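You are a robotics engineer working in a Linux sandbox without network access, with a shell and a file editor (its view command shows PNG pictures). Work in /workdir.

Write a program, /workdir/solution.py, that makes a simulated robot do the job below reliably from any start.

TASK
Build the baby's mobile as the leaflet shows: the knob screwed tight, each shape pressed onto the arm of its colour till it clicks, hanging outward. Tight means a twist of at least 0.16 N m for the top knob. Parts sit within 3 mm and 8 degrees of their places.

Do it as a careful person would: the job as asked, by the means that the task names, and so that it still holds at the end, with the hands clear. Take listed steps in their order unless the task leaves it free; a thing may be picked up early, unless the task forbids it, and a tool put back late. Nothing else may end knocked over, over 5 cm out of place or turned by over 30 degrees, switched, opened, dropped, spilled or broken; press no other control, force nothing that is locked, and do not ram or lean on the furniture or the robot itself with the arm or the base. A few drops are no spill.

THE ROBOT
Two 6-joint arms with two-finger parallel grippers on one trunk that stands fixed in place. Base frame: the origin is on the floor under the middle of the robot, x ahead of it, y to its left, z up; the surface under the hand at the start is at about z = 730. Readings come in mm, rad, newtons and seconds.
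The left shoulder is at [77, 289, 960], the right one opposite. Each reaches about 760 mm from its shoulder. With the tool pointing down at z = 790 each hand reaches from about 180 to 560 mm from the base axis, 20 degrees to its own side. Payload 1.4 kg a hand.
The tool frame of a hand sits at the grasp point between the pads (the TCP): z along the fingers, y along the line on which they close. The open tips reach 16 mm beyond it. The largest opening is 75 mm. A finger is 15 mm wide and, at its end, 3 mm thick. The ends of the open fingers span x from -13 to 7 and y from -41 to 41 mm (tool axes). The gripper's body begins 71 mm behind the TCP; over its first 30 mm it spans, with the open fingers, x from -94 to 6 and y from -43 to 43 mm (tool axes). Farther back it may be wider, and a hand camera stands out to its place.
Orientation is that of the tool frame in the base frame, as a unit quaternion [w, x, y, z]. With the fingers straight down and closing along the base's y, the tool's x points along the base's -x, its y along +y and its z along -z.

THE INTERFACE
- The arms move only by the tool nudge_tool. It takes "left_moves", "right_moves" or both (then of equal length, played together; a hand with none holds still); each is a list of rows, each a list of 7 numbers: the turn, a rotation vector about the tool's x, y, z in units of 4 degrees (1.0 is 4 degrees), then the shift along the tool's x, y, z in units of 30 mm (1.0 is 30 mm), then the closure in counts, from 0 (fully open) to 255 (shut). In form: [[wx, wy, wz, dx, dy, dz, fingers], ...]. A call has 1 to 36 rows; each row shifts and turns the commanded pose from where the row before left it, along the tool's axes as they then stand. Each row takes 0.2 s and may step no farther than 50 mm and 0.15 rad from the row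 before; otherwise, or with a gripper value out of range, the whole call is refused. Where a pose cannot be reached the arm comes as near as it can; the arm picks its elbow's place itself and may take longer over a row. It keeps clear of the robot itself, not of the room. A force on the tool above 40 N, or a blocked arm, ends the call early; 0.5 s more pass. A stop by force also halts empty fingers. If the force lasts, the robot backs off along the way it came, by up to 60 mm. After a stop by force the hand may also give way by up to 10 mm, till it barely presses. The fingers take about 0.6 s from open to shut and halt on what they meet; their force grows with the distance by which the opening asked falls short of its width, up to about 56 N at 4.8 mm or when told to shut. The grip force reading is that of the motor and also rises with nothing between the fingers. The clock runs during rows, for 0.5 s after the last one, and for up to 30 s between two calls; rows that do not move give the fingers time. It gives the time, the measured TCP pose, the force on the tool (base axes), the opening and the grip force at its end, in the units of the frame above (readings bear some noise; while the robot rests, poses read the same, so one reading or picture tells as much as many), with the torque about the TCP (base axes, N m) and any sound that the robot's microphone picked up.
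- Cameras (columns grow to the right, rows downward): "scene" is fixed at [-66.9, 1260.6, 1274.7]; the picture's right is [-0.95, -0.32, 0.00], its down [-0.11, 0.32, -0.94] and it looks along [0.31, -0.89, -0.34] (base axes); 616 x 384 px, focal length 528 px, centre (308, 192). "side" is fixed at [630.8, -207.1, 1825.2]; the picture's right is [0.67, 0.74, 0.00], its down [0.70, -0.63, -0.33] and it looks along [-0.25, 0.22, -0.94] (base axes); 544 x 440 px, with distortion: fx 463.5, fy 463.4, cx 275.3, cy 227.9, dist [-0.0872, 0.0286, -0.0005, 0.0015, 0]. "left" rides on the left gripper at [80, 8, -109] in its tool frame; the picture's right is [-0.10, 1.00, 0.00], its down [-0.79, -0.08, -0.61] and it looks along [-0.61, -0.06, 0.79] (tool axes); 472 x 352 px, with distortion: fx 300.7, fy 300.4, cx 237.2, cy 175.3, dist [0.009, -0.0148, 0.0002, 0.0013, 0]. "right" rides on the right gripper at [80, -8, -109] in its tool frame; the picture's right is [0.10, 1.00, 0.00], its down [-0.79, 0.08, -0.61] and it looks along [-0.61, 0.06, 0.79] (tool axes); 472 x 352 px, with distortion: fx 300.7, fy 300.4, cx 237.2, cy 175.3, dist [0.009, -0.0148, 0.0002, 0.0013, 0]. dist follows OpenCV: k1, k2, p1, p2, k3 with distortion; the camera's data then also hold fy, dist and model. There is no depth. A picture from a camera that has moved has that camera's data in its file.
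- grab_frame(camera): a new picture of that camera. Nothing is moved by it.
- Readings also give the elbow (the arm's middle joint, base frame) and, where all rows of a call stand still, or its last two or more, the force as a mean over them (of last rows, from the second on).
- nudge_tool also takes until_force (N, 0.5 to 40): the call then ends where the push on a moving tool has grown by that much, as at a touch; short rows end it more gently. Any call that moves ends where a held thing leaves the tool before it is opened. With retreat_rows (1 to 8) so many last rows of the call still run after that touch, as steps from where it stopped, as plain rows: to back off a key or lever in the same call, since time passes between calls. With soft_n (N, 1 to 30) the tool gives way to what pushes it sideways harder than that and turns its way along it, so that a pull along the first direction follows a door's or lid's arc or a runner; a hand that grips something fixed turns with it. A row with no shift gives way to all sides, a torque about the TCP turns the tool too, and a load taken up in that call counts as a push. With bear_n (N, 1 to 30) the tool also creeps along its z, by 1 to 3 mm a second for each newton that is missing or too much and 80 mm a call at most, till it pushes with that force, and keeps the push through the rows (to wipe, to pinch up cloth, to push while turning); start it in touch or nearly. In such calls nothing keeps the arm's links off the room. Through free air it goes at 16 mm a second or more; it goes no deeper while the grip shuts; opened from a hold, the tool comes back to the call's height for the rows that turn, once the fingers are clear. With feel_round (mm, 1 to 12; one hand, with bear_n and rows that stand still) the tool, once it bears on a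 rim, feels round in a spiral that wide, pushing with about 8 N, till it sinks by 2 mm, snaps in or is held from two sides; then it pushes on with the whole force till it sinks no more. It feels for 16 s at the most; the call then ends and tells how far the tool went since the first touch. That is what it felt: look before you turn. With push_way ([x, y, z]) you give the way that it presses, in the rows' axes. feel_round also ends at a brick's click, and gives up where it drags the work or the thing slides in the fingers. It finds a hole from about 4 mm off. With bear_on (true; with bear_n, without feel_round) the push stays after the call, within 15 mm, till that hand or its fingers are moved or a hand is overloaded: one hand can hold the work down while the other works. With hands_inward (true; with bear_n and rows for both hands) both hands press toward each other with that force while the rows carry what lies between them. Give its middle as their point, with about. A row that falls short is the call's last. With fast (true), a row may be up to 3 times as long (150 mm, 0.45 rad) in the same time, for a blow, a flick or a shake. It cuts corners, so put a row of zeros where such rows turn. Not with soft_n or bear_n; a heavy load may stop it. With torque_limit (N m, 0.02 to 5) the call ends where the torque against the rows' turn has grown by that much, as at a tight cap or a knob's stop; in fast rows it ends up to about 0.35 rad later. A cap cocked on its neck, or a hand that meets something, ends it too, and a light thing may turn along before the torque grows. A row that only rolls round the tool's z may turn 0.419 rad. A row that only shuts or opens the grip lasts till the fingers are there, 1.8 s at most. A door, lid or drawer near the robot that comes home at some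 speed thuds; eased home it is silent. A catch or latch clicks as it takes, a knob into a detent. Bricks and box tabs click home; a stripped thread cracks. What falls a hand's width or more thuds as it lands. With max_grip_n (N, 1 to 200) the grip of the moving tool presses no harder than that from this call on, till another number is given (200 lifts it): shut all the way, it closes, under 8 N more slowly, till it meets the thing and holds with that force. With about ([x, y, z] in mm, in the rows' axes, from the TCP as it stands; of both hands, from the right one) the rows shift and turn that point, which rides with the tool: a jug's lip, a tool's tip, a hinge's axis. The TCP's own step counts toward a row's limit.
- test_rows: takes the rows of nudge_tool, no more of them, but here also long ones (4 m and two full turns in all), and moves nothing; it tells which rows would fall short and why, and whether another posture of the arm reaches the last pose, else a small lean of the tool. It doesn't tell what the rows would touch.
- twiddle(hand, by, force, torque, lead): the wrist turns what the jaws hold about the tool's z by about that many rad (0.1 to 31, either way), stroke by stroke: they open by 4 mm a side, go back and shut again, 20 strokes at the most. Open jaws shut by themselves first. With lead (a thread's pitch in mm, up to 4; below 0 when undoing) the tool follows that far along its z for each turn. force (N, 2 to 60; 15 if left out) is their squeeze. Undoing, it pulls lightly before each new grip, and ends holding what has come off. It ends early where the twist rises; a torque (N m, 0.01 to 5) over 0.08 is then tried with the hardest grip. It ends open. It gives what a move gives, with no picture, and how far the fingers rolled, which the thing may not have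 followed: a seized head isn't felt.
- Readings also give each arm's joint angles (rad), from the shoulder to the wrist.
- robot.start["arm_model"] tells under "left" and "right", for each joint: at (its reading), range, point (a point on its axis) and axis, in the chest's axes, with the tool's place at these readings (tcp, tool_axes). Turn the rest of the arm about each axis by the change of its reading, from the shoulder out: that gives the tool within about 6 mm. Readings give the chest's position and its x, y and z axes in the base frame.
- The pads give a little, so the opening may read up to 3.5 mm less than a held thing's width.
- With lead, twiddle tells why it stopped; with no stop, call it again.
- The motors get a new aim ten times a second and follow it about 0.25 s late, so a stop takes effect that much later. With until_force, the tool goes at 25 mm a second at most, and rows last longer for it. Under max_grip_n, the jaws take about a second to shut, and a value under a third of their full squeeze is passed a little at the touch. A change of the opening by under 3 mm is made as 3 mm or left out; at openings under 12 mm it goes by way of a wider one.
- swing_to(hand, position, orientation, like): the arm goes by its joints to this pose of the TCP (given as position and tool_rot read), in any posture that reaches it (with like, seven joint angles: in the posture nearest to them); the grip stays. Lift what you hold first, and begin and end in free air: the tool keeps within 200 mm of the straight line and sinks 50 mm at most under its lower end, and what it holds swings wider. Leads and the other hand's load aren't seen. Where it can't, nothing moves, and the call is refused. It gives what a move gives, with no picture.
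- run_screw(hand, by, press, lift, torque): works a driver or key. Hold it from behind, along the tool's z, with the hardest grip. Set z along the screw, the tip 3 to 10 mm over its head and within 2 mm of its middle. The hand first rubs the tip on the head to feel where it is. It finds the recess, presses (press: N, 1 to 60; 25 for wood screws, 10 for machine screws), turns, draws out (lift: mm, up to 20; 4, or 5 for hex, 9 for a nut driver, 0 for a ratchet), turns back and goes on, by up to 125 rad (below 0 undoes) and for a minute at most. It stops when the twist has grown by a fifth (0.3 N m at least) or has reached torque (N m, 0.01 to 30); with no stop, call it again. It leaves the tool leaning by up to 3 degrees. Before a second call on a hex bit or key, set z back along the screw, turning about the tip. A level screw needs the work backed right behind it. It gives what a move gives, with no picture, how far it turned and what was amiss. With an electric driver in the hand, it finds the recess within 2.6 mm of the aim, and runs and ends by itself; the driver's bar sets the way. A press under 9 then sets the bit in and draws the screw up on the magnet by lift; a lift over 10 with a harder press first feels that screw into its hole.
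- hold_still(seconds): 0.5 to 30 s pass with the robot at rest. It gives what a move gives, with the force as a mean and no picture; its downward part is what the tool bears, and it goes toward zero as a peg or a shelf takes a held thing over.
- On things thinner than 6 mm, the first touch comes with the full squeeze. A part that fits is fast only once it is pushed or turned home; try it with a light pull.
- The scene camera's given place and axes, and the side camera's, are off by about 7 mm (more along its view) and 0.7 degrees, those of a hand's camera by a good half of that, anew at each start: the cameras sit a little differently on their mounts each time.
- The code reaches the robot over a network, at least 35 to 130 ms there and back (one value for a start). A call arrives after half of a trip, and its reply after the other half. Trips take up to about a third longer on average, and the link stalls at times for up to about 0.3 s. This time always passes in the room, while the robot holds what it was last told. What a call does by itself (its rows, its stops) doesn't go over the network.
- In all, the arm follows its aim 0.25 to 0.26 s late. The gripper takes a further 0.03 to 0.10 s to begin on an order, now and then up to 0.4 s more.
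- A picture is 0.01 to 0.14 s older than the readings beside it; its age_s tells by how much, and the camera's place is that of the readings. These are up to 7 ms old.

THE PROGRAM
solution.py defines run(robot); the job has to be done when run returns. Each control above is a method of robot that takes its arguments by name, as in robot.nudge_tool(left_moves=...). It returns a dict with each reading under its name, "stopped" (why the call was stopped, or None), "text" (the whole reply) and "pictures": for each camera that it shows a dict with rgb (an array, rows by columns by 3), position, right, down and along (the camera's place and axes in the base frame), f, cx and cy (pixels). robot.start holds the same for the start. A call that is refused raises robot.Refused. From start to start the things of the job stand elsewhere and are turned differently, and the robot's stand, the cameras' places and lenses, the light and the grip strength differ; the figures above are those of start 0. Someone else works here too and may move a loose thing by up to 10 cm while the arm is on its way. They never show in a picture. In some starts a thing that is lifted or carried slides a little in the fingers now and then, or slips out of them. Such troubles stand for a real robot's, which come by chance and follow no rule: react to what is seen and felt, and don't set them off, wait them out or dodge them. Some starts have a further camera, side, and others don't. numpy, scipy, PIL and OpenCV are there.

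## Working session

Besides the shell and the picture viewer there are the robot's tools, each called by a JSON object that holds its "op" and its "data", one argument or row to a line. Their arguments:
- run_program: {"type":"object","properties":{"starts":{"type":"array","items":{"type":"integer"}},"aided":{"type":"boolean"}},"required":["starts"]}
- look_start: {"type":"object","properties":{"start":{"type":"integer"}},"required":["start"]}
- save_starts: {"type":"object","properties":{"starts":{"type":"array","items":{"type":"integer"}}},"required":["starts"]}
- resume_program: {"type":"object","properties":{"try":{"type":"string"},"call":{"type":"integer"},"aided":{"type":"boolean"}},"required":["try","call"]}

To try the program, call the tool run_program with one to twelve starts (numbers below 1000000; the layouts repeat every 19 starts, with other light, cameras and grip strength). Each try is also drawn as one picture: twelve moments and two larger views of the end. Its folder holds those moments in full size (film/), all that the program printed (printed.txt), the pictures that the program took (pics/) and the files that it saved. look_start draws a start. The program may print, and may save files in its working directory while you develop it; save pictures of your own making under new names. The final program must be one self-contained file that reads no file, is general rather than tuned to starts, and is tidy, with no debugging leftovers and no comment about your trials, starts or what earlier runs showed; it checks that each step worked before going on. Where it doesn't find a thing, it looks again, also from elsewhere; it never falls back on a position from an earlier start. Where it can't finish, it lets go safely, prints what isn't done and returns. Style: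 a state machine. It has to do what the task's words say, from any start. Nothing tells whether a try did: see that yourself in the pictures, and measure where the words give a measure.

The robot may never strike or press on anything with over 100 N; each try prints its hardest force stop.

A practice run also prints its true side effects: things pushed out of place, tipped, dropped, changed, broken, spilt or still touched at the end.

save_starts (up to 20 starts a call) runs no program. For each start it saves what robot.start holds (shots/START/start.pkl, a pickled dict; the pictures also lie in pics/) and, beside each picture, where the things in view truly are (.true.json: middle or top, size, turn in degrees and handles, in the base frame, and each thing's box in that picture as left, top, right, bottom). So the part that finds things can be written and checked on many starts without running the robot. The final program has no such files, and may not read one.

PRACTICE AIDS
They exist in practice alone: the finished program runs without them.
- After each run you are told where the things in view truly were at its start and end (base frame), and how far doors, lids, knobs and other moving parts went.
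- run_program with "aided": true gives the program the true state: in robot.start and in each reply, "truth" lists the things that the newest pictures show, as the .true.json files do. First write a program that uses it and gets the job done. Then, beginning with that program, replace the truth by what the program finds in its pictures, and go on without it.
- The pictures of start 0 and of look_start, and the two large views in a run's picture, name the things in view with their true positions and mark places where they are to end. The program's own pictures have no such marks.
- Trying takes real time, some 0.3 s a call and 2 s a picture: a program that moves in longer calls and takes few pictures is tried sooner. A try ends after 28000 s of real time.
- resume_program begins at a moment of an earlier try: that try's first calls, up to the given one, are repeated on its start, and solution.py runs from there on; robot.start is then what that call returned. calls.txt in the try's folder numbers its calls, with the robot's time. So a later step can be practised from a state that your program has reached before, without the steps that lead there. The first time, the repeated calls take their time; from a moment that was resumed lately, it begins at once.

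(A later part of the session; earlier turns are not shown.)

```bash
cd /workdir && cat src/e_vis.py
```

```text
# ---------------------------------------------------------------------------------------------------------------------
# Seeing

# Hue in degrees, saturation and least brightness of each colour; a later entry overrides an earlier one.
PALETTE = [("green", (62, 148), (0.12, 1), 0.04), ("wood", (26, 52), (0.26, 1), 0.27), ("white", (-15, 75), (0, 0.26), 0.4),
           ("white", (-15, 345), (0, 0.12), 0.45), ("pink", (-15, 19), (0.17, 1), 0.2), ("red", (-15, 19), (0.62, 1), 0.12),
           ("orange", (19, 34), (0.66, 1), 0.2), ("yellow", (42.5, 60), (0.6, 1), 0.22), ("teal", (150, 186), (0.28, 1), 0.08),
           ("blue", (186, 235), (0.28, 1), 0.08), ("purple", (250, 345), (0.18, 1), 0.08)]
LAST_ROW = 262  # farther down, a hand's camera sees little but its own gripper
SWELL = 0.3  # pixels
WOBBLE = spread(0.2, 0.1, 0.7, 1.0)  # of the mast in its socket
RANDOM = np.random.default_rng(1)

Outline = namedtuple("Outline", "points round normals outer colours lengths share")
Match = namedtuple("Match", "pose information gradient support filled clean surprise length share")


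class Picture:
    """A picture without its lens's distortion, with a colour's number for each pixel."""

    def __init__(self, shot):
        self.focal = np.array([shot["f"], shot.get("fy", shot["f"])])
        self.centre = np.array([shot["cx"], shot["cy"]]) - 0.5
        lens = np.array([[self.focal[0], 0, self.centre[0]], [0, self.focal[1], self.centre[1]], [0, 0, 1]])
        rgb = np.asarray(shot["rgb"], np.float32) / 255
        maps = cv2.initUndistortRectifyMap(lens, np.array(shot.get("dist", [0.0] * 5)), None, lens, rgb.shape[1::-1],
                                           cv2.CV_32FC1)
        self.rgb = cv2.remap(rgb, *maps, cv2.INTER_CUBIC, borderMode=cv2.BORDER_REPLICATE).clip(0, 1)
        self.light = 255 * self.rgb
        self.size = np.array([rgb.shape[1], LAST_ROW])
        hue, saturation, value = cv2.split(cv2.cvtColor(cv2.GaussianBlur(self.rgb, (0, 0), 0.7), cv2.COLOR_RGB2HSV))
        hue = (hue + 15) % 360 - 15
        self.vivid = (saturation > 0.68) & (value > 0.2) & (hue > 32)
        self.labels = np.zeros(hue.shape, np.uint8)
        for colour, (hue0, hue1), (saturation0, saturation1), least in PALETTE:
            fits = (hue >= hue0) & (hue < hue1) & (saturation >= saturation0) & (saturation <= saturation1)
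            self.labels[fits & (value > least)] = COLOURS.index(colour)
        self.blurs = {}

    def pixels(self, points):
        return points[..., :2] / np.maximum(points[..., 2:], 1e-3) * self.focal + self.centre

    def rays(self, pixels):
        flat = (np.atleast_2d(pixels) - self.centre) / self.focal
        return np.column_stack([flat, np.ones(len(flat))])

    def shows(self, pixels, border=3):
        return ((pixels > border) & (pixels < self.size - 1 - border)).all(-1)

    def share_of(self, colours, pixels, blur):
        """How much there is of each colour round the pixel that goes with it; pixels is (tries, colours, 2)."""
        shares = np.zeros(pixels.shape[:2], np.float32)
        for colour in np.unique(colours):
            if (colour, blur) not in self.blurs:
                self.blurs[colour, blur] = cv2.GaussianBlur((self.labels == colour).astype(np.float32), (0, 0), blur)
            at = np.ascontiguousarray(pixels[:, colours == colour], np.float32)
            shares[:, colours == colour] = cv2.remap(self.blurs[colour, blur], at, None, cv2.INTER_LINEAR,
                                                     borderMode=cv2.BORDER_REPLICATE)
        return shares

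    def project(self, outline, pose):
        """The outline's pixels, and how they move with a twist of the pose."""
        seen = carried(pose, outline.points)
        by_point = np.concatenate([np.tile(np.eye(2), (len(seen), 1, 1)), -(seen[:, :2] / seen[:, 2:])[:, :, None]], 2)
        by_shift = by_point * (self.focal / seen[:, 2:])[:, :, None] @ pose[:3, :3]
        slopes = np.concatenate([by_shift, np.cross(outline.points[:, None], by_shift)], 2)
        slopes[outline.round, :, 5] = 0
        return self.pixels(seen), slopes

    def outline(self, model, pose, screens):
        """The samples of the model's edges that show in the picture; screens are meshes that may hide them."""
        seen = carried(pose, model.points)
        facing = np.einsum("nki,ni->nk", model.normals[model.sides], inverse(pose)[:3, 3] - model.points) > 0
        outer = facing[:, 0] != facing[:, 1]
        keep = np.flatnonzero((outer | (model.sharp & facing[:, 0])) & (seen[:, 2] > 15))
        keep = keep[first_hit(seen[keep, :2] / seen[keep, 2:], carried(pose, model.verts), model.faces) > seen[keep, 2] - 0.3]
        whole = max(1, outer[keep].sum())
        keep = keep[self.shows(self.pixels(seen[keep]))]
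        for screen in screens:
            keep = keep[first_hit(seen[keep, :2] / seen[keep, 2:], *screen) > seen[keep, 2] - 1.0]
        along = self.pixels(seen[keep] + model.steps[keep] @ pose[:3, :3].T) - self.pixels(seen[keep])
        lengths = norm(along, axis=1) + 1e-9
        normals = along[:, ::-1] * (1, -1) / lengths[:, None] * np.where(facing[keep, 0], -1, 1)[:, None]
        colours = model.colours[np.where(facing[keep, 0], model.sides[keep, 0], model.sides[keep, 1])]
        return Outline(model.points[keep], model.round[keep], normals, outer[keep], colours, np.minimum(lengths, 6),
                       outer[keep].sum() / whole)

    def edges(self, outline, pixels, reach):
        """For each sample, how far along its normal the likeliest edge lies, and that edge's contrast."""
        steps = np.arange(-np.ceil(2.5 * reach + 3), np.ceil(2.5 * reach + 3) + 0.1, 0.5)
        at = (pixels[:, None] + outline.normals[:, None] * steps[:, None]).astype(np.float32)
        aside = (0.8 * outline.normals[:, None, ::-1] * (1, -1)).astype(np.float32)
        profile = sum(cv2.remap(self.light, at + k * aside, None, cv2.INTER_CUBIC, borderMode=cv2.BORDER_REPLICATE)
                      for k in (-1, 0, 1)) / 3
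        contrast = norm(profile[:, 4:] - profile[:, 2:-2], axis=2)[:, :-2]
        contrast = np.pad(contrast, ((0, 0), (3, 3)))
        own = self.share_of(outline.colours, at.transpose(1, 0, 2), 0.6).T
        agreement = (0.3 + np.roll(own, 3, 1)) * (1.3 - np.roll(own, -3, 1))
        peaks = (contrast > np.roll(contrast, 1, 1)) & (contrast >= np.roll(contrast, -1, 1))
        score = peaks * np.sqrt(contrast) * np.exp(-0.5 * (steps / (1.3 * reach)) ** 2)
        best = (score * np.where(outline.outer[:, None], agreement, 1))[:, 4:-4].argmax(1) + 4
        before, top, after = (contrast[np.arange(len(best)), best + k] for k in (-1, 0, 1))
        offset = steps[best] + (0.25 * (before - after) / np.minimum(before - 2 * top + after, -1e-6)).clip(-0.5, 0.5)
        return offset, top * peaks[np.arange(len(best)), best]

    def search(self, model, pose, cov, screens):
        """Brings the model's silhouette roughly over the patch of its colours, within what cov allows."""
        guess, stiffness, reach = pose, np.linalg.inv(cov), None
        for blur in (16, 8, 4, 4, 2, 2):
            outline = self.outline(model, guess, screens)
            pick = np.flatnonzero(outline.outer)
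            pick = pick[::len(pick) // 70 + 1]
            if len(pick) < 6:
                break
            pixels, slopes = (part[pick] for part in self.project(outline, guess))
            motion = np.einsum("nki,nkj->ij", slopes, slopes) / (2 * len(pick))
            if np.trace(motion @ cov) < (0.8 * blur) ** 2:
                continue
            scatter = 1.7 * cov if reach is None else np.linalg.inv(stiffness + motion / reach ** 2)
            tries = RANDOM.standard_normal((500, 6)) @ np.linalg.cholesky(scatter).T * RANDOM.uniform(0.2, 1.2, (500, 1))
            tries[0] = 0
            at, step = pixels + np.einsum("nki,ti->tnk", slopes, tries), outline.normals[pick] * blur
            colours = outline.colours[pick]
            score = (self.share_of(colours, at - step, blur) - self.share_of(colours, at + step, blur)).mean(1)
            away = tries + between(pose, guess)
            score = 30 * score / max(score.max(), 0.02) - 0.5 * np.einsum("ti,ij,tj->t", away, stiffness, away)
            guess, reach = guess @ untwist(tries[np.argsort(score)[-4:]].mean(0)), 0.8 * blur
        return guess

    def match(self, model, pose, cov, screens):
        """Fits the model's edges to the picture's, from a pose with this covariance. None if too little of it shows."""
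        cov = cov + spread(0.02, 0.02, 0.01, 0.01)
        guess, stiffness = self.search(model, pose, cov, screens), np.linalg.inv(cov)
        for reach in (2.5, 1.8, 1.2, 0.9, 0.8):
            if reach in (2.5, 1.2):
                outline = self.outline(model, guess, screens)
                if outline.lengths[outline.outer].sum() < 30:
                    return None
            pixels, slopes = self.project(outline, guess)
            offset, contrast = self.edges(outline, pixels, reach)
            slopes = np.einsum("nk,nki->ni", outline.normals, slopes)
            trust = outline.lengths * np.clip((contrast - 2.5) / 12, 0, 1) * np.where(outline.outer, 1, 0.5 / reach)
            trust /= 0.35 ** 2 * max(6, trust.sum() / 35)
            away, step, swell = between(pose, guess), np.zeros(6), 0.0
            for scale in (1.0, 0.6, 0.45):
                weights = trust / (1 + ((offset - slopes @ step - swell * outline.outer) / (scale * reach)) ** 2)
                # Blur swells or shrinks the whole silhouette alike, which must not be taken for a change of distance.
                swelling = weights * outline.outer / (weights @ outline.outer + 1 / SWELL ** 2)
                weighted = slopes * weights[:, None] - np.outer(swelling, (weights * outline.outer) @ slopes)
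                information = weighted.T @ slopes
                step = np.linalg.solve(information + stiffness, weighted.T @ offset - stiffness @ away)
                swell = swelling @ (offset - slopes @ step)
            guess, offset = guess @ untwist(step), offset - slopes @ step
        counted = outline.lengths * outline.outer * (outline.colours != COLOURS.index("steel"))
        inside, outside = self.share_of(outline.colours, pixels + np.multiply.outer((-1.8, 2.5), outline.normals), 0.6)
        support, filled, clean = (counted @ value / max(counted.sum(), 1) for value in
                                  ((np.abs(offset) < 0.9) & (contrast > 4), inside > 0.35, outside < 0.5))
        away = between(pose, guess)
        return Match(guess, information, -weighted.T @ offset, support, filled, clean,
                     away @ stiffness @ away, counted.sum(), outline.share)

    def slip(self, model, pose, screens):
        """A twist along the model's slide with which its few telling edges fit clearly better, or None."""
        outline, slide = self.outline(model, pose, screens), np.array(model.slide, float)
        motion = self.project(outline, pose)[1] @ slide
        weights = outline.lengths * (np.sum(motion * outline.normals, 1) / (norm(motion, axis=1) + 1e-9)) ** 2
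        telling = weights > 0.25 * outline.lengths
        if weights[telling].sum() < 8:
            return None
        parts = np.linspace(-1, 1, 121)
        at = np.array([self.pixels(carried(pose @ untwist(part * slide), outline.points[telling])) for part in parts])
        normals, colours = outline.normals[telling], outline.colours[telling]
        inner, outer = (cv2.remap(self.light, (at + k * normals).astype(np.float32), None, cv2.INTER_LINEAR,
                                  borderMode=cv2.BORDER_REPLICATE) for k in (-0.8, 0.8))
        parted = self.share_of(colours, at - 1.8 * normals, 0.6) * (1 - self.share_of(colours, at + 2.2 * normals, 0.6))
        evidence = np.clip((norm(inner - outer, axis=2) - 4) / 30, 0, 1) * np.where(outline.outer[telling], 0.4 + parted, 0.5)
        score = (evidence * self.shows(at)) @ weights[telling]
        best = score.argmax()
        clearly = score[best] > 1.5 * score[57:64].max() + 3 and score[best] > 0.35 * weights[telling].sum()
        return parts[best] * slide if clearly else None


def convincing(match, least=0.6):
    return (match is not None and match.surprise < 30 and match.support >= least
            and 2 * match.support + match.filled >= 3 * least and match.filled >= least - 0.35)


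def merit(match):
    return 2 * match.support + match.filled + match.clean - 0.005 * match.surprise


def rest_doubt(world, name, pose):
    """How sure the height and tilt are of a thing that has been found to lie at about this pose."""
    model, to_board = MODELS[name], inverse(world.pose("board")) @ pose
    inside = (BOARD_HALF - np.abs(carried(to_board, np.vstack([model.mass_centre, model.shell]))[:, :2])).min(1)
    level = inside[0] > 12 or inside.max() < -8
    if name in SHAPES or not level:
        return spread(40, 5, 10, 0.5 if name == "knob" else 30, pose[2, :3])
    return spread(40, 0.5, 0.5, 0.5 if name == "knob" and abs(pose[2, 2]) > 0.9 else 30, pose[2, :3])


class Sight:
    """One picture of a hand's camera, and what it tells the world."""

    def __init__(self, world, side, shot):
        self.world, self.side, self.camera, self.picture = world, side, (side, "camera"), Picture(shot)
        self.matches, self.missed = {}, {}
        self.fingers = self.cover(side, self.gripper(side), self.gripper(side).faces)

    def gripper(self, side):
        return gripper_model(round(2 * self.world.opening[side]) / 2)

    def screens(self, name, pose):
        """The meshes, in the camera's frame, of all that may stand before a thing at this pose."""
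        centre, radius = carried(pose, MODELS[name].middle), MODELS[name].radius
        others = [(other, MODELS[other]) for other in self.world.things() if other != name]
        screens, view = [], inverse(self.world.pose(self.camera))
        for other, model in others + [(side, self.gripper(side)) for side in SIDES]:
            place = view @ self.world.pose(other)
            middle = carried(place, model.middle)
            angles = [np.arcsin(r / norm(c)) if r < norm(c) else np.pi for c, r in ((centre, radius), (middle, model.radius))]
            if np.arccos(np.clip(unit(centre) @ unit(middle), -1, 1)) < sum(angles) + 0.05:
                screens.append((carried(place, model.verts), model.faces))
        return screens

    def take(self, name, match):
        self.world.observe(self.camera, name, match.pose, match.information, match.gradient)
        self.matches[name] = match
        self.world.best_view[name] = max(self.world.best_view.get(name, 0), match.length * match.support)

    def unslip(self, name, match):
        """Moves a part along its slide if it fits better there, and gives the match to go on with."""
        model, world = MODELS[name], self.world
        slip = model.slide and self.picture.slip(model, match.pose, self.screens(name, match.pose))
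        if slip is not None:
            to_ends = np.outer(model.slide, model.slide)
            pose = match.pose @ untwist(slip)
            better = self.picture.match(model, pose, world.doubt(self.camera, name) + to_ends / 900, self.screens(name, pose))
            if convincing(better) and better.support > match.support:
                world.value[name] = world.value[name] @ untwist(slip)
                world.loosen(name, to_ends / 4)
                return better
        return match

    def calibrate_mount(self):
        """Measures the camera's seat on the hand from the outline of the empty fingers."""
        match = self.picture.match(self.gripper(self.side), self.world.relative(self.camera, self.side),
                                   self.world.doubt(self.camera, self.side), [])
        if match is not None and match.support > 0.55 and match.surprise < 30:
            self.take(self.side, match)

    def in_view(self, name):
        points = carried(self.world.relative(self.camera, name), MODELS[name].cloud[:150])
        return np.mean(self.picture.shows(self.picture.pixels(points)) & (points[:, 2] < 750))

    def compare(self, name, extra=0):
        pose = self.world.relative(self.camera, name)
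        return self.picture.match(MODELS[name], pose, self.world.doubt(self.camera, name) + extra, self.screens(name, pose))

    def recapture(self, name, key, cov):
        """Seeks a thing near its place, supposing that an entry of the world's state has shifted as cov says."""
        slope = self.world.relative_slope(self.camera, name)[:, self.world.slot[key]]
        match = self.compare(name, slope @ cov @ slope.T)
        if not convincing(match, 0.7) or match.surprise > 16:
            return False
        self.world.loosen(key, cov)
        self.take(name, match)
        return True

    def suspects(self, name):
        """What may have shifted if a thing isn't quite at its place, and how far; the mildest first."""
        world = self.world
        root = world.root(name)
        holder, up = world.parent[root], world.pose(root)[2, :3]
        if holder in SIDES:
            arm = [((holder, "slack"), spread(2, 2, 0.3, 0.3))] if holder != self.side else []
            return arm + [(root, spread(1.5, 1.5, 2.5, 2.5)), (root, spread(5, 5, 12, 12))]
        if root == name and not world.children(name):
            return [(name, spread(8, 3, 8, 15, up))]
        wobble = [("mast", WOBBLE)] if name != root and root == "foot" else []
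        own = [(name, spread(1.5, 3, 3, 6))] if name != root else []
        return wobble + [(root, spread(2, 0.3, 0.4, 2, up))] + own + [(root, spread(8, 0.5, 0.7, 12, up))]

    def realign(self):
        """Seeks the board supposing that less is known of the arm's errors than the world holds."""
        trial = copy.deepcopy(self.world)
        trial.distrust(self.side)
        pose = trial.relative(self.camera, "board")
        match = self.picture.match(MODELS["board"], pose, trial.doubt(self.camera, "board"), self.screens("board", pose))
        if convincing(match, 0.72) and match.length > 250:
            self.world.distrust(self.side)
            self.take("board", match)

    def on_plane(self, pixels, z):
        camera = self.world.pose(self.camera)
        rays = self.picture.rays(pixels) @ camera[:3, :3].T
        return camera[:3, 3] + rays * ((z - camera[2, 3]) / np.minimum(rays[:, 2], -1e-3))[:, None]

    def cover(self, key, model, faces):
        """The pixels that these faces of a model cover."""
        mask = np.zeros(self.picture.labels.shape, np.uint8)
        corners = carried(self.world.relative(self.camera, key), model.verts)[faces]
        for triangle in self.picture.pixels(corners[corners[:, :, 2].min(1) > 25]).round().astype(np.int32):
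            cv2.fillConvexPoly(mask, triangle, 1)
        return mask > 0

    def patches(self, colour, but=None):
        """The patches of a colour that no known thing but one accounts for: pixels, middle and area of each."""
        mask = (self.picture.labels == colour) & ~self.fingers
        for name in self.world.things():
            model = MODELS[name]
            if name != but and colour in model.colours and mask.any() and self.in_view(name) > 0:
                mask &= ~self.cover(name, model, model.faces[model.colours == colour])
        mask = cv2.morphologyEx(mask[:LAST_ROW].astype(np.uint8), cv2.MORPH_OPEN, np.ones((3, 3), np.uint8))
        count, numbers, stats, centres = cv2.connectedComponentsWithStats(mask)
        for k in np.flatnonzero(stats[1:, cv2.CC_STAT_AREA] >= 60) + 1:
            middle = self.on_plane(centres[k], BOARD_Z + 8)[0]
            depth = carried(inverse(self.world.pose(self.camera)), middle)[2]
            if depth < 640 and 150 < middle[0] < 860 and abs(middle[1]) < 800:
                area = stats[k, cv2.CC_STAT_AREA] * (depth / self.picture.focal[0]) ** 2
                yield np.argwhere(numbers == k)[:, ::-1], middle, area

    def guesses(self, name, patch):
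        """Resting poses in which the thing would cover this patch, the best first: score, oddness and pose of each."""
        model, view = MODELS[name], inverse(self.world.pose(self.camera))
        cloud, colours = model.cloud[:220], model.colours[model.cloud_faces[:220]]
        own = colours == model.main_colour
        anchor, spots = cloud[own].mean(0), patch[::len(patch) // 50 + 1]
        near = 1 + 2 * np.sqrt(len(patch) / own.sum())
        posts = carried(self.world.pose("board"), np.array([(x, y, POST_HEIGHT + 1) for x, y in POSTS]))
        tries = []
        for rank, rest in enumerate(model.rests()):
            height = carried(rest, anchor)[2]
            ground = self.world.ground(self.on_plane(patch.mean(0), BOARD_Z + height))[0]
            middle = self.on_plane(patch.mean(0), ground + height)[0]
            lying = frame(-anchor @ rest[:3, :3].T, rest[:3, :3])
            yaws = range(0, model.yaw_period if abs(rest[2, 2]) > 0.99 else 360, 10)
            tries.append((rest[2, 0] ** 2 < 0.7 if name in SHAPES else rank > 0,
                          [frame(middle) @ spin(UP, yaw) @ lying for yaw in yaws]))
        if name in SHAPES:
            middle = self.on_plane(patch.mean(0), posts[0, 2] + anchor[2])[0]
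            tries += [(False, [frame(post) @ spin(UP, yaw) @ spin(LEFT, 5) for yaw in range(0, 360, 10)])
                      for post in posts if norm((post - middle)[:2]) < 55]
        found = []
        for odd, poses in tries:
            pixels = np.array([self.picture.pixels(carried(view @ pose, cloud)) for pose in poses])
            columns, rows = np.clip(pixels, 0, self.picture.size - 1).astype(int).transpose(2, 0, 1)
            shown = self.picture.shows(pixels) & ~self.fingers[rows, columns]
            inside = np.sum(self.picture.share_of(colours, pixels, 1) * shown, 1) / (0.7 * shown.sum(1) + 0.3 * len(cloud))
            gaps = np.array([cKDTree(each[own]).query(spots)[0] for each in pixels])
            score = inside * np.exp(-(gaps / near) ** 2).mean(1)
            peaks = np.flatnonzero((score >= np.roll(score, 1)) & (score >= np.roll(score, -1)))
            found += [(score[k] - 0.03 * odd, odd, poses[k]) for k in peaks[np.argsort(-score[peaks])[:2]]]
        return sorted(found, key=lambda guess: -guess[0])

    def find(self, name, to_beat=0.0):
        """Seeks a loose part anywhere in the picture, and enters it in the world if it is there."""
        model, view, best = MODELS[name], inverse(self.world.pose(self.camera)), None
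        least, most = PATCH_AREAS[kind(name)]
        for patch, _, area in self.patches(model.main_colour, name):
            guesses = self.guesses(name, patch) if least < area < most else []
            for score, odd, pose in guesses[:5]:
                if score < max(0.3, 0.75 * guesses[0][0]):
                    break
                cov = spread(4, 7, 10 if name in SHAPES else 4, 12 if model.yaw_period < 360 else 8, pose[2, :3])
                match = self.picture.match(model, view @ pose, cov, self.screens(name, view @ pose))
                if convincing(match, 0.78) and match.share > 0.6 and match.clean > 0.6:
                    if merit(match) - 0.1 * odd > to_beat:
                        to_beat, best = merit(match) - 0.1 * odd, (pose, match)
        if best is not None:
            pose, match = best
            self.world.add(name, None, pose, rest_doubt(self.world, name, pose))
            self.take(name, match)
            better = self.unslip(name, match)
            if better is not match:
                self.take(name, better)
        return best is not None

    def blobs(self, mask, least):
        """The pixels of each large patch of a mask, the largest first."""
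        mask = cv2.morphologyEx((mask & ~self.fingers)[:LAST_ROW].astype(np.uint8), cv2.MORPH_OPEN, np.ones((3, 3), np.uint8))
        count, numbers, stats, _ = cv2.connectedComponentsWithStats(mask)
        sizes = stats[1:, cv2.CC_STAT_AREA]
        return [np.argwhere(numbers == k + 1)[:, ::-1] for k in np.argsort(-sizes) if sizes[k] >= least]

    def felt(self):
        """Points of the board's felt."""
        blobs = self.blobs(self.picture.labels == COLOURS.index("green"), 1500)
        points = self.on_plane(np.concatenate(blobs + [np.zeros((0, 2))])[::5], BOARD_Z)
        return points[(points[:, 0] > 120) & (points[:, 0] < 800) & (np.abs(points[:, 1]) < 800)]

    def find_leaflet(self):
        """Takes the near edge of each large white patch for the leaflet's lower edge, till the leaflet fits."""
        view = inverse(self.world.pose(self.camera))
        for blob in self.blobs(self.picture.labels == COLOURS.index("white"), 2500):
            points = self.on_plane(blob, TABLE_Z)
            edge = points[points[:, 0] < np.percentile(points[:, 0], 0.3) + 25]
            for aside in (0, -110, 110) if 450 < edge[0, 0] < 950 else ():
                pose = frame((edge[:, 0].mean() - 12, (edge[:, 1].min() + edge[:, 1].max()) / 2 + aside, TABLE_Z))
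                cov = np.diag(np.array([15, 55, 0.5, 0.3 * DEGREE, 1 * DEGREE, 4 * DEGREE]) ** 2)
                match = self.picture.match(MODELS["leaflet"], view @ pose, cov, self.screens("leaflet", view @ pose))
                if convincing(match) and match.length > 300 and match.information[1, 1] > 0.5:
                    self.world.add("leaflet", None, pose, cov)
                    self.take("leaflet", match)
                    return

    def note_clutter(self):
        """Takes each large vivid patch beside the board for a heap that the arms have to keep off."""
        for blob in self.blobs(self.picture.vivid, 1200):
            points = self.on_plane(blob, TABLE_Z + 45)
            (x, y), radius = cv2.minEnclosingCircle(points[:, :2].astype(np.float32))
            centre = np.array([x, y, TABLE_Z])
            if 60 < radius < 190 and x > 300 and self.world.ground(centre) == TABLE_Z:
                self.world.clutter.append((centre, 115.0))

    def follow(self, name):
        """Refines a known thing's pose, and seeks it again if it has moved. Notes it as missed if it ought to show."""
        world, match = self.world, self.compare(name) if self.in_view(name) > 0.08 else None
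        if match is None:
            return
        loose = name in PARTS and world.parent[name] is None and not world.children(name)
        if convincing(match):
            doubtful = loose and match.support < 0.85 and match.share > 0.7 and match.length > 0.8 * world.best_view[name]
            if not (doubtful and self.find(name, merit(match) + 0.15)):
                self.take(name, match if world.children(name) else self.unslip(name, match))
        elif name == "board":
            self.realign()
        elif name in PARTS and match.share > 0.25 and match.length > 70:
            if not (loose and self.find(name)) and not any(self.recapture(name, *each) for each in self.suspects(name)):
                self.missed[name] = match

    def study(self, skip=()):
        """Follows all known things, the surest first, and seeks the parts that aren't known."""
        for name in sorted(self.world.things(), key=lambda n: (n != "board", np.trace(self.world.doubt(self.camera, n)))):
            if name not in skip:
                self.follow(name)
        for name, match in self.missed.items():
            loose = name in PARTS and self.world.parent[name] is None and not self.world.children(name)
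            if loose and match.filled < 0.35 and match.support < 0.6 and match.share > 0.45:
                self.world.forget(name)
        for name in PARTS:
            if name not in self.world:
                self.find(name)


# The least and the most that each kind of part shows of its main colour, in square mm.
PATCH_AREAS = {"foot": (6000, 24000), "mast": (1500, 9000), "disc": (350, 3600), "arm": (500, 3600), "knob": (300, 1500),
               "shape": (250, 4500)}
```

```bash
cd /workdir; ls runs; ./lg 025 tw 330
```

```text
002_start13
003_start13
004_start13
004_start18
004_start3
005_start3
006_start3
007_start13
008_start0
008_start3
008_start7
009_start0
010_start0
011_start0
012_start0
013_start0
014_start0
015_start0
016_start0
017_start0
018_start0
019_start0
020_start0
021_start0
022_start0
023_start0
024_start0
025_start0
[315 478s] twiddle fingers rolled: 3.194 | strokes: 5 | stopped: the arm has no room for the strokes
[315 478s] tw {'by': 6.28, 'lead': 1.0, 'force': 15, 'torque': 0.2} pos [343.7 55.74 971.26] q [ 0.87 0.34 1.45 1.35 1.6 -1.84] [ 3.9 -4.1 1.7] [0.0, -0.03, 0.06] 28.9
[316 478s] [('knob', [330.0, 48.0, 968.0], -68.0), ('mast', [328.0, 51.0, 856.0], 22.0), ('foot', [326.0, 54.0, 760.0], 142.0), ('orange/purple arm', [330.0, 48.0, 948.0], -37.0)] est [ 0.22 0.12 -0.33 0.29 1.82 120. ]
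[317 506s] twiddle fingers rolled: 0.384 | strokes: 3 | stopped: the arm has no room for the strokes
[317 506s] tw {'by': 6.28, 'lead': 1.0, 'force': 15, 'torque': 0.2} pos [346.5 55.33 969.06] q [ 0.86 0.33 1.47 1.34 1.6 -1.96] [ 3.8 -4.2 2.4] [-0.05, 0.1, 0.1] 28.5
[318 506s] [('knob', [326.0, 47.0, 968.0], -80.0), ('mast', [326.0, 50.0, 856.0], 22.0), ('foot', [326.0, 53.0, 760.0], 142.0), ('orange/purple arm', [326.0, 48.0, 948.0], -38.0)] est [ -0.03 -0.01 -0.71 -0.15 1.74 120.01]
[318 506s] foot [1 1 0]; mast [ 1 1 -1]; disc [1 0 0]; knob [ 1 -1 0]; yellow/blue arm [1 0 0]; pink/teal arm [ 1 -1 0]; orange/purple arm [ 1 -1 0]; cloud [-2 0 0]; fish [-2 0 0]; moon [-3 0 0]; star [-1 -1 0]; heart [-1 1 0]; sun [-2 -1 -1]
```

```bash
cd /workdir && cat dev/t3.py dev/t9.py dev/show.py; ls runs/025_start0 runs/025_start0/film; tail -8 runs/025_start0/calls.txt | cut -c1-250
```

```text
C=pickle.load(open(rundir(sys.argv[1])+'/calls.pkl','rb'));s=sys.argv[4]
for n,name,kw,o in C:
    if int(sys.argv[2])<=n<=int(sys.argv[3]) and name!='grab_frame':
        m=np.array(kw.get(s+'_moves',[[0]*7]))
        print(n,name[:5],len(m),(m[:,:6].sum(0)*[4,4,4,30,30,30]).round(1),o['clock'],o[s+'_position'],np.array(o[s+'_joint angles']).round(2),o[s+'_force'],o['stopped'] or '',[l for l in o['text'].split('\n') if l and not l.startswith(('left','right','clock','chest','truth'))] or '')
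C=pickle.load(open(rundir(sys.argv[1])+'/calls.pkl','rb'))
for n,name,kw,o in C:
    if n in eval(sys.argv[2]):
        print(n,[k for k in o],'\n','\n'.join(l for l in o['text'].split('\n') if not l.startswith('truth'))[:1500])
# show.py RUN cols scale "n1,n2" [crop] [raw|lab] : pictures with the outlines after study
P=pics_of(sys.argv[1]);cols=int(sys.argv[2]);sc=float(sys.argv[3]);ns=list(P) if sys.argv[4]=='all' else [int(x) for x in sys.argv[4].split(',')]
crop=eval(sys.argv[5]) if len(sys.argv)>5 else None;mode=sys.argv[6] if len(sys.argv)>6 else ''
ims=[]
for n in ns:
    s=sight_of(P[min(k for k in P if k>=n)])
    if 'board' in s.world and mode!='raw' and mode!='pre': s.study()
    c=crop
    if isinstance(crop,tuple) and isinstance(crop[0],str):
        u=s.picture.pixels(carried(s.world.relative(s.camera,crop[0]),np.array(crop[2] if len(crop)>2 else MODELS[crop[0]].middle,float)));u=np.clip(u,crop[1],np.array([472,282])-crop[1]).round();c=(*(u-crop[1]),*(u+crop[1]))
    im=overlay(s,sc,crop=c,dots=mode!='raw');cv2.putText(im,f'{n} {s.side}',(4,14),0,.5,(255,255,255),1);ims.append(im)
    if mode=='lab': ims.append(cv2.resize(PAL[s.picture.labels[:282]],None,fx=sc,fy=sc,interpolation=0))
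    if mode=='both': ims.append(overlay(s,sc,crop=c,dots=False))
mont(ims,'v/a.png',cols)
runs/025_start0:
calls.pkl
calls.txt
cks.pkl
film
film.png
log.txt
pics
pics.pkl
printed.txt
solution.py

runs/025_start0/film:
00_407s.png
01_407s.png
02_435s.png
03_435s.png
04_435s.png
05_478s.png
06_478s.png
07_506s.png
08_506s.png
09_506s.png
10_506s.png
11_506s.png
311 445.1 s nudge_tool
312 446.1 s nudge_tool
313 447.1 s nudge_tool
314 448.1 s nudge_tool
315 478.4 s twiddle
316 478.4 s grab_frame
317 506.1 s twiddle
318 506.2 s grab_frame
```

```bash
cd /workdir && cat > dev/x1.py <<'E'
def tr(*names):
    return [(n,DEV.truth[TRUE[n]]['centre'],DEV.truth[TRUE[n]]['yaw']) for n in names if TRUE[n] in DEV.truth]
def sweep(h,poses,force=None,**k):
    w=h.world;cmds=[];last=h.joints
    for p in poses:
        q=w.joints_for(h.side,p)
        cmds.append(tool_pose(h.side,h.aim(q,last)));last=q
    fine=[];c=h.command
    for n in cmds:
        d=between(c,n);m=int(norm(d[3:])/(0.43 if k.get('fast') else 0.145))+1
        fine+=[c@untwist(d*i/m) for i in range(1,m+1)];c=n
    return h.play(fine,rest=2,**k)
def experiment(j):
    h=j.hand;w=j.world;o=h.other
    p=w.pose('knob')[:3,3];o.travel(o.vantage(p,(300,400),unit([-0.3,-1,0.3]),40,(),('knob','mast',*ARMS)));o.look()
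    j.observe=lambda *a:o.look()
    h.line(j.tool_over_seat(9),4)
    for k in range(6):
        j.seat_pose=j.seat_pose@spin(UP,30);h.line(j.tool_over_seat(9),12)
    j.align(7)
    for k in range(6):
        h.creep(w.joints_for(h.side,j.tool_over_seat(j.misfit()[2]-2))-h.joints);log('down',j.misfit(),h.force)
        if h.force[2]>4 and j.misfit()[2]<2: break
    log(h.pose[:3,3],h.joints,tr('knob','mast'))
    del j.observe
    rel=w.relative('mast',h.side);log('rel',rel)
    up=rel[2,3];j.rel0=rel.copy()
    w.add('knob','mast',shift(z=205.3),spread(0.5,1,2,1))
    def tool(a,z): return w.pose('mast')@shift(z=z-j.rel0[2,3])@spin(UP,-a)@j.rel0
    A=np.arange(0,200,7.5)
    for k in range(6):
        r=sweep(h,[tool(a,up-1.5) for a in A])
        z=w.relative('mast',h.side)[:3,3]
        w.loosen('knob',spread(0.2,2,0.5,1));w.loosen('mast',WOBBLE);o.look()
        log('stroke',k,z,h.joints,h.force,r['left_wrist_torque'],h.opening,'lag',1000*(arm_joints(h.side,h.command)-h.joints),tr('knob','mast'),w.value['knob'][:3,3])
        up=z[2]
        h.open(50)
        sweep(h,[tool(a,up) for a in A[::-3]]+[tool(0,up)],fast=True)
        h.look();h.settle(tool(0,up),within=0.8,degrees=2,tries=2)
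        log('back',w.relative('mast',h.side)[:3,3],tr('knob','mast'))
        h.grip(25)
    j.up=up
E
./mk.py -r 020 285 dev/x1.py
```

```text
resume runs/020_start0 285
```

{"op": "resume_program", "data": {
  "try": "runs/020_start0",
  "call": 285,
  "aided": true
}}

```text
start 0: the program ran to its end; ended at 541 s after 75 calls; force stops 0; side effects: wm knob is still touched; picture: runs/026_start0/film.png
truly, at the start (base frame, mm): weighted foot middle [526.0, -32.0, 760.0], turned 119.0 degrees; mobile mast middle [321.0, 73.0, 749.0], turned 115.0 degrees; hub disc middle [568.0, 287.0, 743.0], turned 164.0 degrees; yellow and blue arm middle [479.0, 359.0, 748.0], turned -92.0 degrees; pink and teal arm middle [354.0, 442.0, 748.0], turned 92.0 degrees; orange and purple arm middle [414.0, 360.0, 748.0], turned 88.0 degrees; top knob middle [543.0, 172.0, 751.0], turned -19.0 degrees; yellow hanging star middle [555.0, -188.0, 745.0], turned -141.0 degrees; blue hanging cloud middle [370.0, -313.0, 799.0], turned -2.0 degrees; pink hanging heart middle [280.0, -216.0, 744.0], turned 178.0 degrees; teal hanging fish middle [500.0, -318.0, 800.0], turned -2.0 degrees; orange hanging sun middle [285.0, -321.0, 745.0], turned -6.0 degrees; purple hanging moon middle [419.0, -409.0, 752.0], turned -92.0 degrees; green project board middle [421.0, 70.0, 782.0], turned -92.0 degrees
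truly, at the end (base frame, mm): weighted foot middle [327.0, 51.0, 760.0], turned 124.0 degrees; mobile mast middle [327.0, 50.0, 856.0], turned 1.0 degrees; hub disc middle [328.0, 49.0, 915.0], turned 121.0 degrees; yellow and blue arm middle [328.0, 49.0, 928.0], turned -180.0 degrees; pink and teal arm middle [328.0, 49.0, 938.0], turned -119.0 degrees; orange and purple arm middle [328.0, 49.0, 948.0], turned -59.0 degrees; top knob middle [328.0, 49.0, 965.0], turned 41.0 degrees; yellow hanging star middle [555.0, -188.0, 745.0], turned -141.0 degrees; blue hanging cloud middle [370.0, -314.0, 799.0], turned -2.0 degrees; pink hanging heart middle [280.0, -216.0, 744.0], turned 178.0 degrees; teal hanging fish middle [500.0, -318.0, 800.0], turned -2.0 degrees; orange hanging sun middle [285.0, -320.0, 745.0], turned 11.0 degrees; purple hanging moon middle [419.0, -409.0, 752.0], turned -92.0 degrees; green project board middle [420.0, 70.0, 782.0], turned -92.0 degrees
calls 360 clock 541 real 332 cpu 11
```

```bash
cd /workdir && ./lg 026 down 330
```

```text
[309 439s] down [-0.23 0.02 4.31 0.02 0.11 -0.05] [ 5.1 -3.6 2. ]
[310 440s] down [ 0.17 0.18 3.79 0.08 0.21 -0.05] [ 3.9 -3.9 5.5]
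[311 441s] down [-1.02 0.59 2.88 0.08 0.21 0.06] [-4.4 4. 4.7]
[312 442s] down [-0.21 0.82 2.77 0.54 0.07 0.07] [ 3. -1.4 12.7]
[313 443s] down [ 1.21 2.22 2.48 0.47 -0.02 -0.04] [ 2.4 -1.1 14.7]
[314 444s] down [ 0.99 1.75 2.18 0.47 -0.03 0.07] [ 0.4 -0.1 13.2]
[314 444s] [329.73 51.26 979.45] [0.66 0.42 1.3 1.41 1.56 1.23] [('knob', [324.0, 47.0, 974.0], 119.0), ('mast', [326.0, 50.0, 856.0], 6.0)]
[314 444s] rel [[ 0.96 -0.26 -0. 2.11]
 [ -0.26 -0.96 -0.01 -1.12]
 [ 0. 0.01 -1. 228.66]
 [ 0. 0. 0. 1. ]]
[316 450s] stroke 0 [ -3.64 1.62 225.49] [ 0.86 0.27 1.52 1.32 1.56 -1.97] [ 2.53 -4.35 0.27] [-0.03, -0.02, 0.09] 28.3 lag [ -4.02 -2.84 -1.62 -9.76 -2.05 -15.78] [('knob', [330.0, 49.0, 969.0], -77.0), ('mast', [328.0, 50.0, 856.0], 1.0)] [ -0.02 0.1 205.53]
[321 457s] back [ 2.35 -1.42 225.39] [('knob', [327.0, 51.0, 968.0], -74.0), ('mast', [327.0, 51.0, 856.0], 4.0)]
[324 467s] stroke 1 [ -2.06 1.66 225.23] [ 0.86 0.26 1.54 1.31 1.55 -1.99] [ 0.98 -2.88 4.55] [0.08, -0.03, 0.09] 28.2 lag [ -4.91 1.72 1.84 -9.54 -19.98 -18.4 ] [('knob', [328.0, 50.0, 968.0], 93.0), ('mast', [328.0, 50.0, 856.0], 0.0)] [ -0.98 -1. 204.21]
[329 474s] back [ 1.25 -1.02 224.64] [('knob', [327.0, 51.0, 968.0], 93.0), ('mast', [327.0, 51.0, 856.0], 1.0)]
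[332 483s] stroke 2 [ -0.82 0.46 224.17] [ 0.86 0.25 1.55 1.3 1.56 -2.03] [ 2.73 -2.95 3.41] [0.04, 0.06, 0.06] 28.3 lag [-12.82 7.1 -8.96 -1.67 -24.6 -50.32] [('knob', [327.0, 50.0, 967.0], -100.0), ('mast', [327.0, 50.0, 856.0], 0.0)] [ -0.67 -1.24 203.88]
[336 489s] back [ 1.79 -1.24 223.94] [('knob', [327.0, 51.0, 967.0], -100.0), ('mast', [327.0, 51.0, 856.0], 1.0)]
[339 499s] stroke 3 [ -0.24 0.94 222.79] [ 0.86 0.25 1.55 1.3 1.55 -2.04] [ 2.44 -2.57 3.27] [0.11, -0.01, 0.08] 28.9 lag [-14.09 7.1 -8.96 -0.96 -24.71 -51.15] [('knob', [327.0, 49.0, 966.0], 66.0), ('mast', [327.0, 50.0, 856.0], 0.0)] [ -0.91 -1.49 202.52]
[344 506s] back [ 1.64 -0.08 223.06] [('knob', [327.0, 51.0, 966.0], 68.0), ('mast', [327.0, 51.0, 856.0], 2.0)]
[347 515s] stroke 4 [ -0.95 1.3 222.74] [ 0.86 0.26 1.55 1.3 1.55 -2.03] [ 2.14 -2.75 4.97] [0.05, 0.02, 0.05] 28.1 lag [-12.43 3.89 -1.69 -6.53 -25.39 -49.73] [('knob', [328.0, 49.0, 966.0], -127.0), ('mast', [327.0, 50.0, 856.0], 0.0)] [ -0.83 -1.34 201.87]
[351 521s] back [ 1.69 -0.63 222.47] [('knob', [327.0, 51.0, 966.0], -126.0), ('mast', [327.0, 51.0, 856.0], 1.0)]
[354 531s] stroke 5 [ -1.1 1.58 222.38] [ 0.86 0.25 1.56 1.29 1.56 -2.03] [ 0.98 -1.33 1.96] [0.0, 0.03, 0.07] 28.5 lag [-14.22 12.13 -17.7 8.93 -12.78 -64.09] [('knob', [327.0, 49.0, 965.0], 40.0), ('mast', [327.0, 50.0, 856.0], 0.0)] [ -0.63 -1.34 201.56]
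[359 538s] back [ 2.11 -1.65 222.21] [('knob', [327.0, 51.0, 965.0], 41.0), ('mast', [327.0, 51.0, 856.0], 1.0)]
[360 541s] foot [0 0 0]; mast [0 1 0]; disc [-1 1 0]; knob [-1 3 0]; yellow/blue arm [-1 3 0]; pink/teal arm [-1 3 0]; orange/purple arm [-1 3 0]; cloud [-3 0 0]; fish [-3 0 0]; moon [-4 0 0]; star [-2 -1 0]; heart [-2 1 0]; sun [-3 -1 -1]
```

```bash
cd /workdir && python3 - <<'E'
s=open('dev/x1.py').read()
s=s[:s.index('def experiment')]
open('dev/xlib.py','w').write(s)
open('dev/x1.py','w').write('''def experiment(j):
    h=j.hand;w=j.world;o=h.other;up=j.up
    def tool(a,z): return w.pose('mast')@shift(z=z-j.rel0[2,3])@spin(UP,-a)@j.rel0
    for k in range(8):
        for A in np.arange(0,180,7.5).reshape(4,-1):
            r=sweep(h,[tool(a,up-1.) for a in A])
            log('  part',r['left_wrist_torque'],'lag',(1000*(arm_joints(h.side,h.command)-h.joints)).round(),h.force)
            if k>=4: o.look();log(tr('knob','mast','foot'))
        z=w.relative('mast',h.side)[:3,3]
        w.loosen('knob',spread(0.2,2,0.5,1));w.loosen('mast',WOBBLE);o.look()
        log('stroke',k,z,h.joints,h.opening,tr('knob','mast'),w.value['knob'][:3,3])
        up=z[2]
        if abs(r['left_wrist_torque'][2])>0.2: break
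        h.open(50)
        sweep(h,[tool(a,up) for a in np.arange(165,-1,-15)],fast=True)
        h.look();h.settle(tool(0,up),within=0.8,degrees=2,tries=2)
        h.grip(25)
    j.up=up
''')
E
./mk.py -r 026 360 dev/xlib.py dev/x1.py
```

```text
resume runs/026_start0 360
```

{"op": "resume_program", "data": {
  "try": "runs/026_start0",
  "call": 360,
  "aided": true
}}

```text
start 0: the program ran to its end; ended at 668 s after 82 calls; force stops 0; side effects: wm knob is still touched; picture: runs/027_start0/film.png
truly, at the start (base frame, mm): weighted foot middle [526.0, -32.0, 760.0], turned 119.0 degrees; mobile mast middle [321.0, 73.0, 749.0], turned 115.0 degrees; hub disc middle [568.0, 287.0, 743.0], turned 164.0 degrees; yellow and blue arm middle [479.0, 359.0, 748.0], turned -92.0 degrees; pink and teal arm middle [354.0, 442.0, 748.0], turned 92.0 degrees; orange and purple arm middle [414.0, 360.0, 748.0], turned 88.0 degrees; top knob middle [543.0, 172.0, 751.0], turned -19.0 degrees; yellow hanging star middle [555.0, -188.0, 745.0], turned -141.0 degrees; blue hanging cloud middle [370.0, -313.0, 799.0], turned -2.0 degrees; pink hanging heart middle [280.0, -216.0, 744.0], turned 178.0 degrees; teal hanging fish middle [500.0, -318.0, 800.0], turned -2.0 degrees; orange hanging sun middle [285.0, -321.0, 745.0], turned -6.0 degrees; purple hanging moon middle [419.0, -409.0, 752.0], turned -92.0 degrees; green project board middle [421.0, 70.0, 782.0], turned -92.0 degrees
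truly, at the end (base frame, mm): weighted foot middle [340.0, 46.0, 760.0], turned 71.0 degrees; mobile mast middle [339.0, 46.0, 856.0], turned -55.0 degrees; hub disc middle [340.0, 46.0, 915.0], turned 64.0 degrees; yellow and blue arm middle [340.0, 46.0, 928.0], turned 123.0 degrees; pink and teal arm middle [340.0, 46.0, 938.0], turned -176.0 degrees; orange and purple arm middle [340.0, 46.0, 948.0], turned -116.0 degrees; top knob middle [339.0, 46.0, 961.0], turned -42.0 degrees; yellow hanging star middle [555.0, -188.0, 745.0], turned -141.0 degrees; blue hanging cloud middle [370.0, -314.0, 799.0], turned -2.0 degrees; pink hanging heart middle [280.0, -216.0, 744.0], turned 178.0 degrees; teal hanging fish middle [500.0, -318.0, 800.0], turned -2.0 degrees; orange hanging sun middle [285.0, -320.0, 745.0], turned 11.0 degrees; purple hanging moon middle [419.0, -409.0, 752.0], turned -92.0 degrees; green project board middle [421.0, 70.0, 782.0], turned -92.0 degrees
calls 442 clock 667 real 315 cpu 10
```

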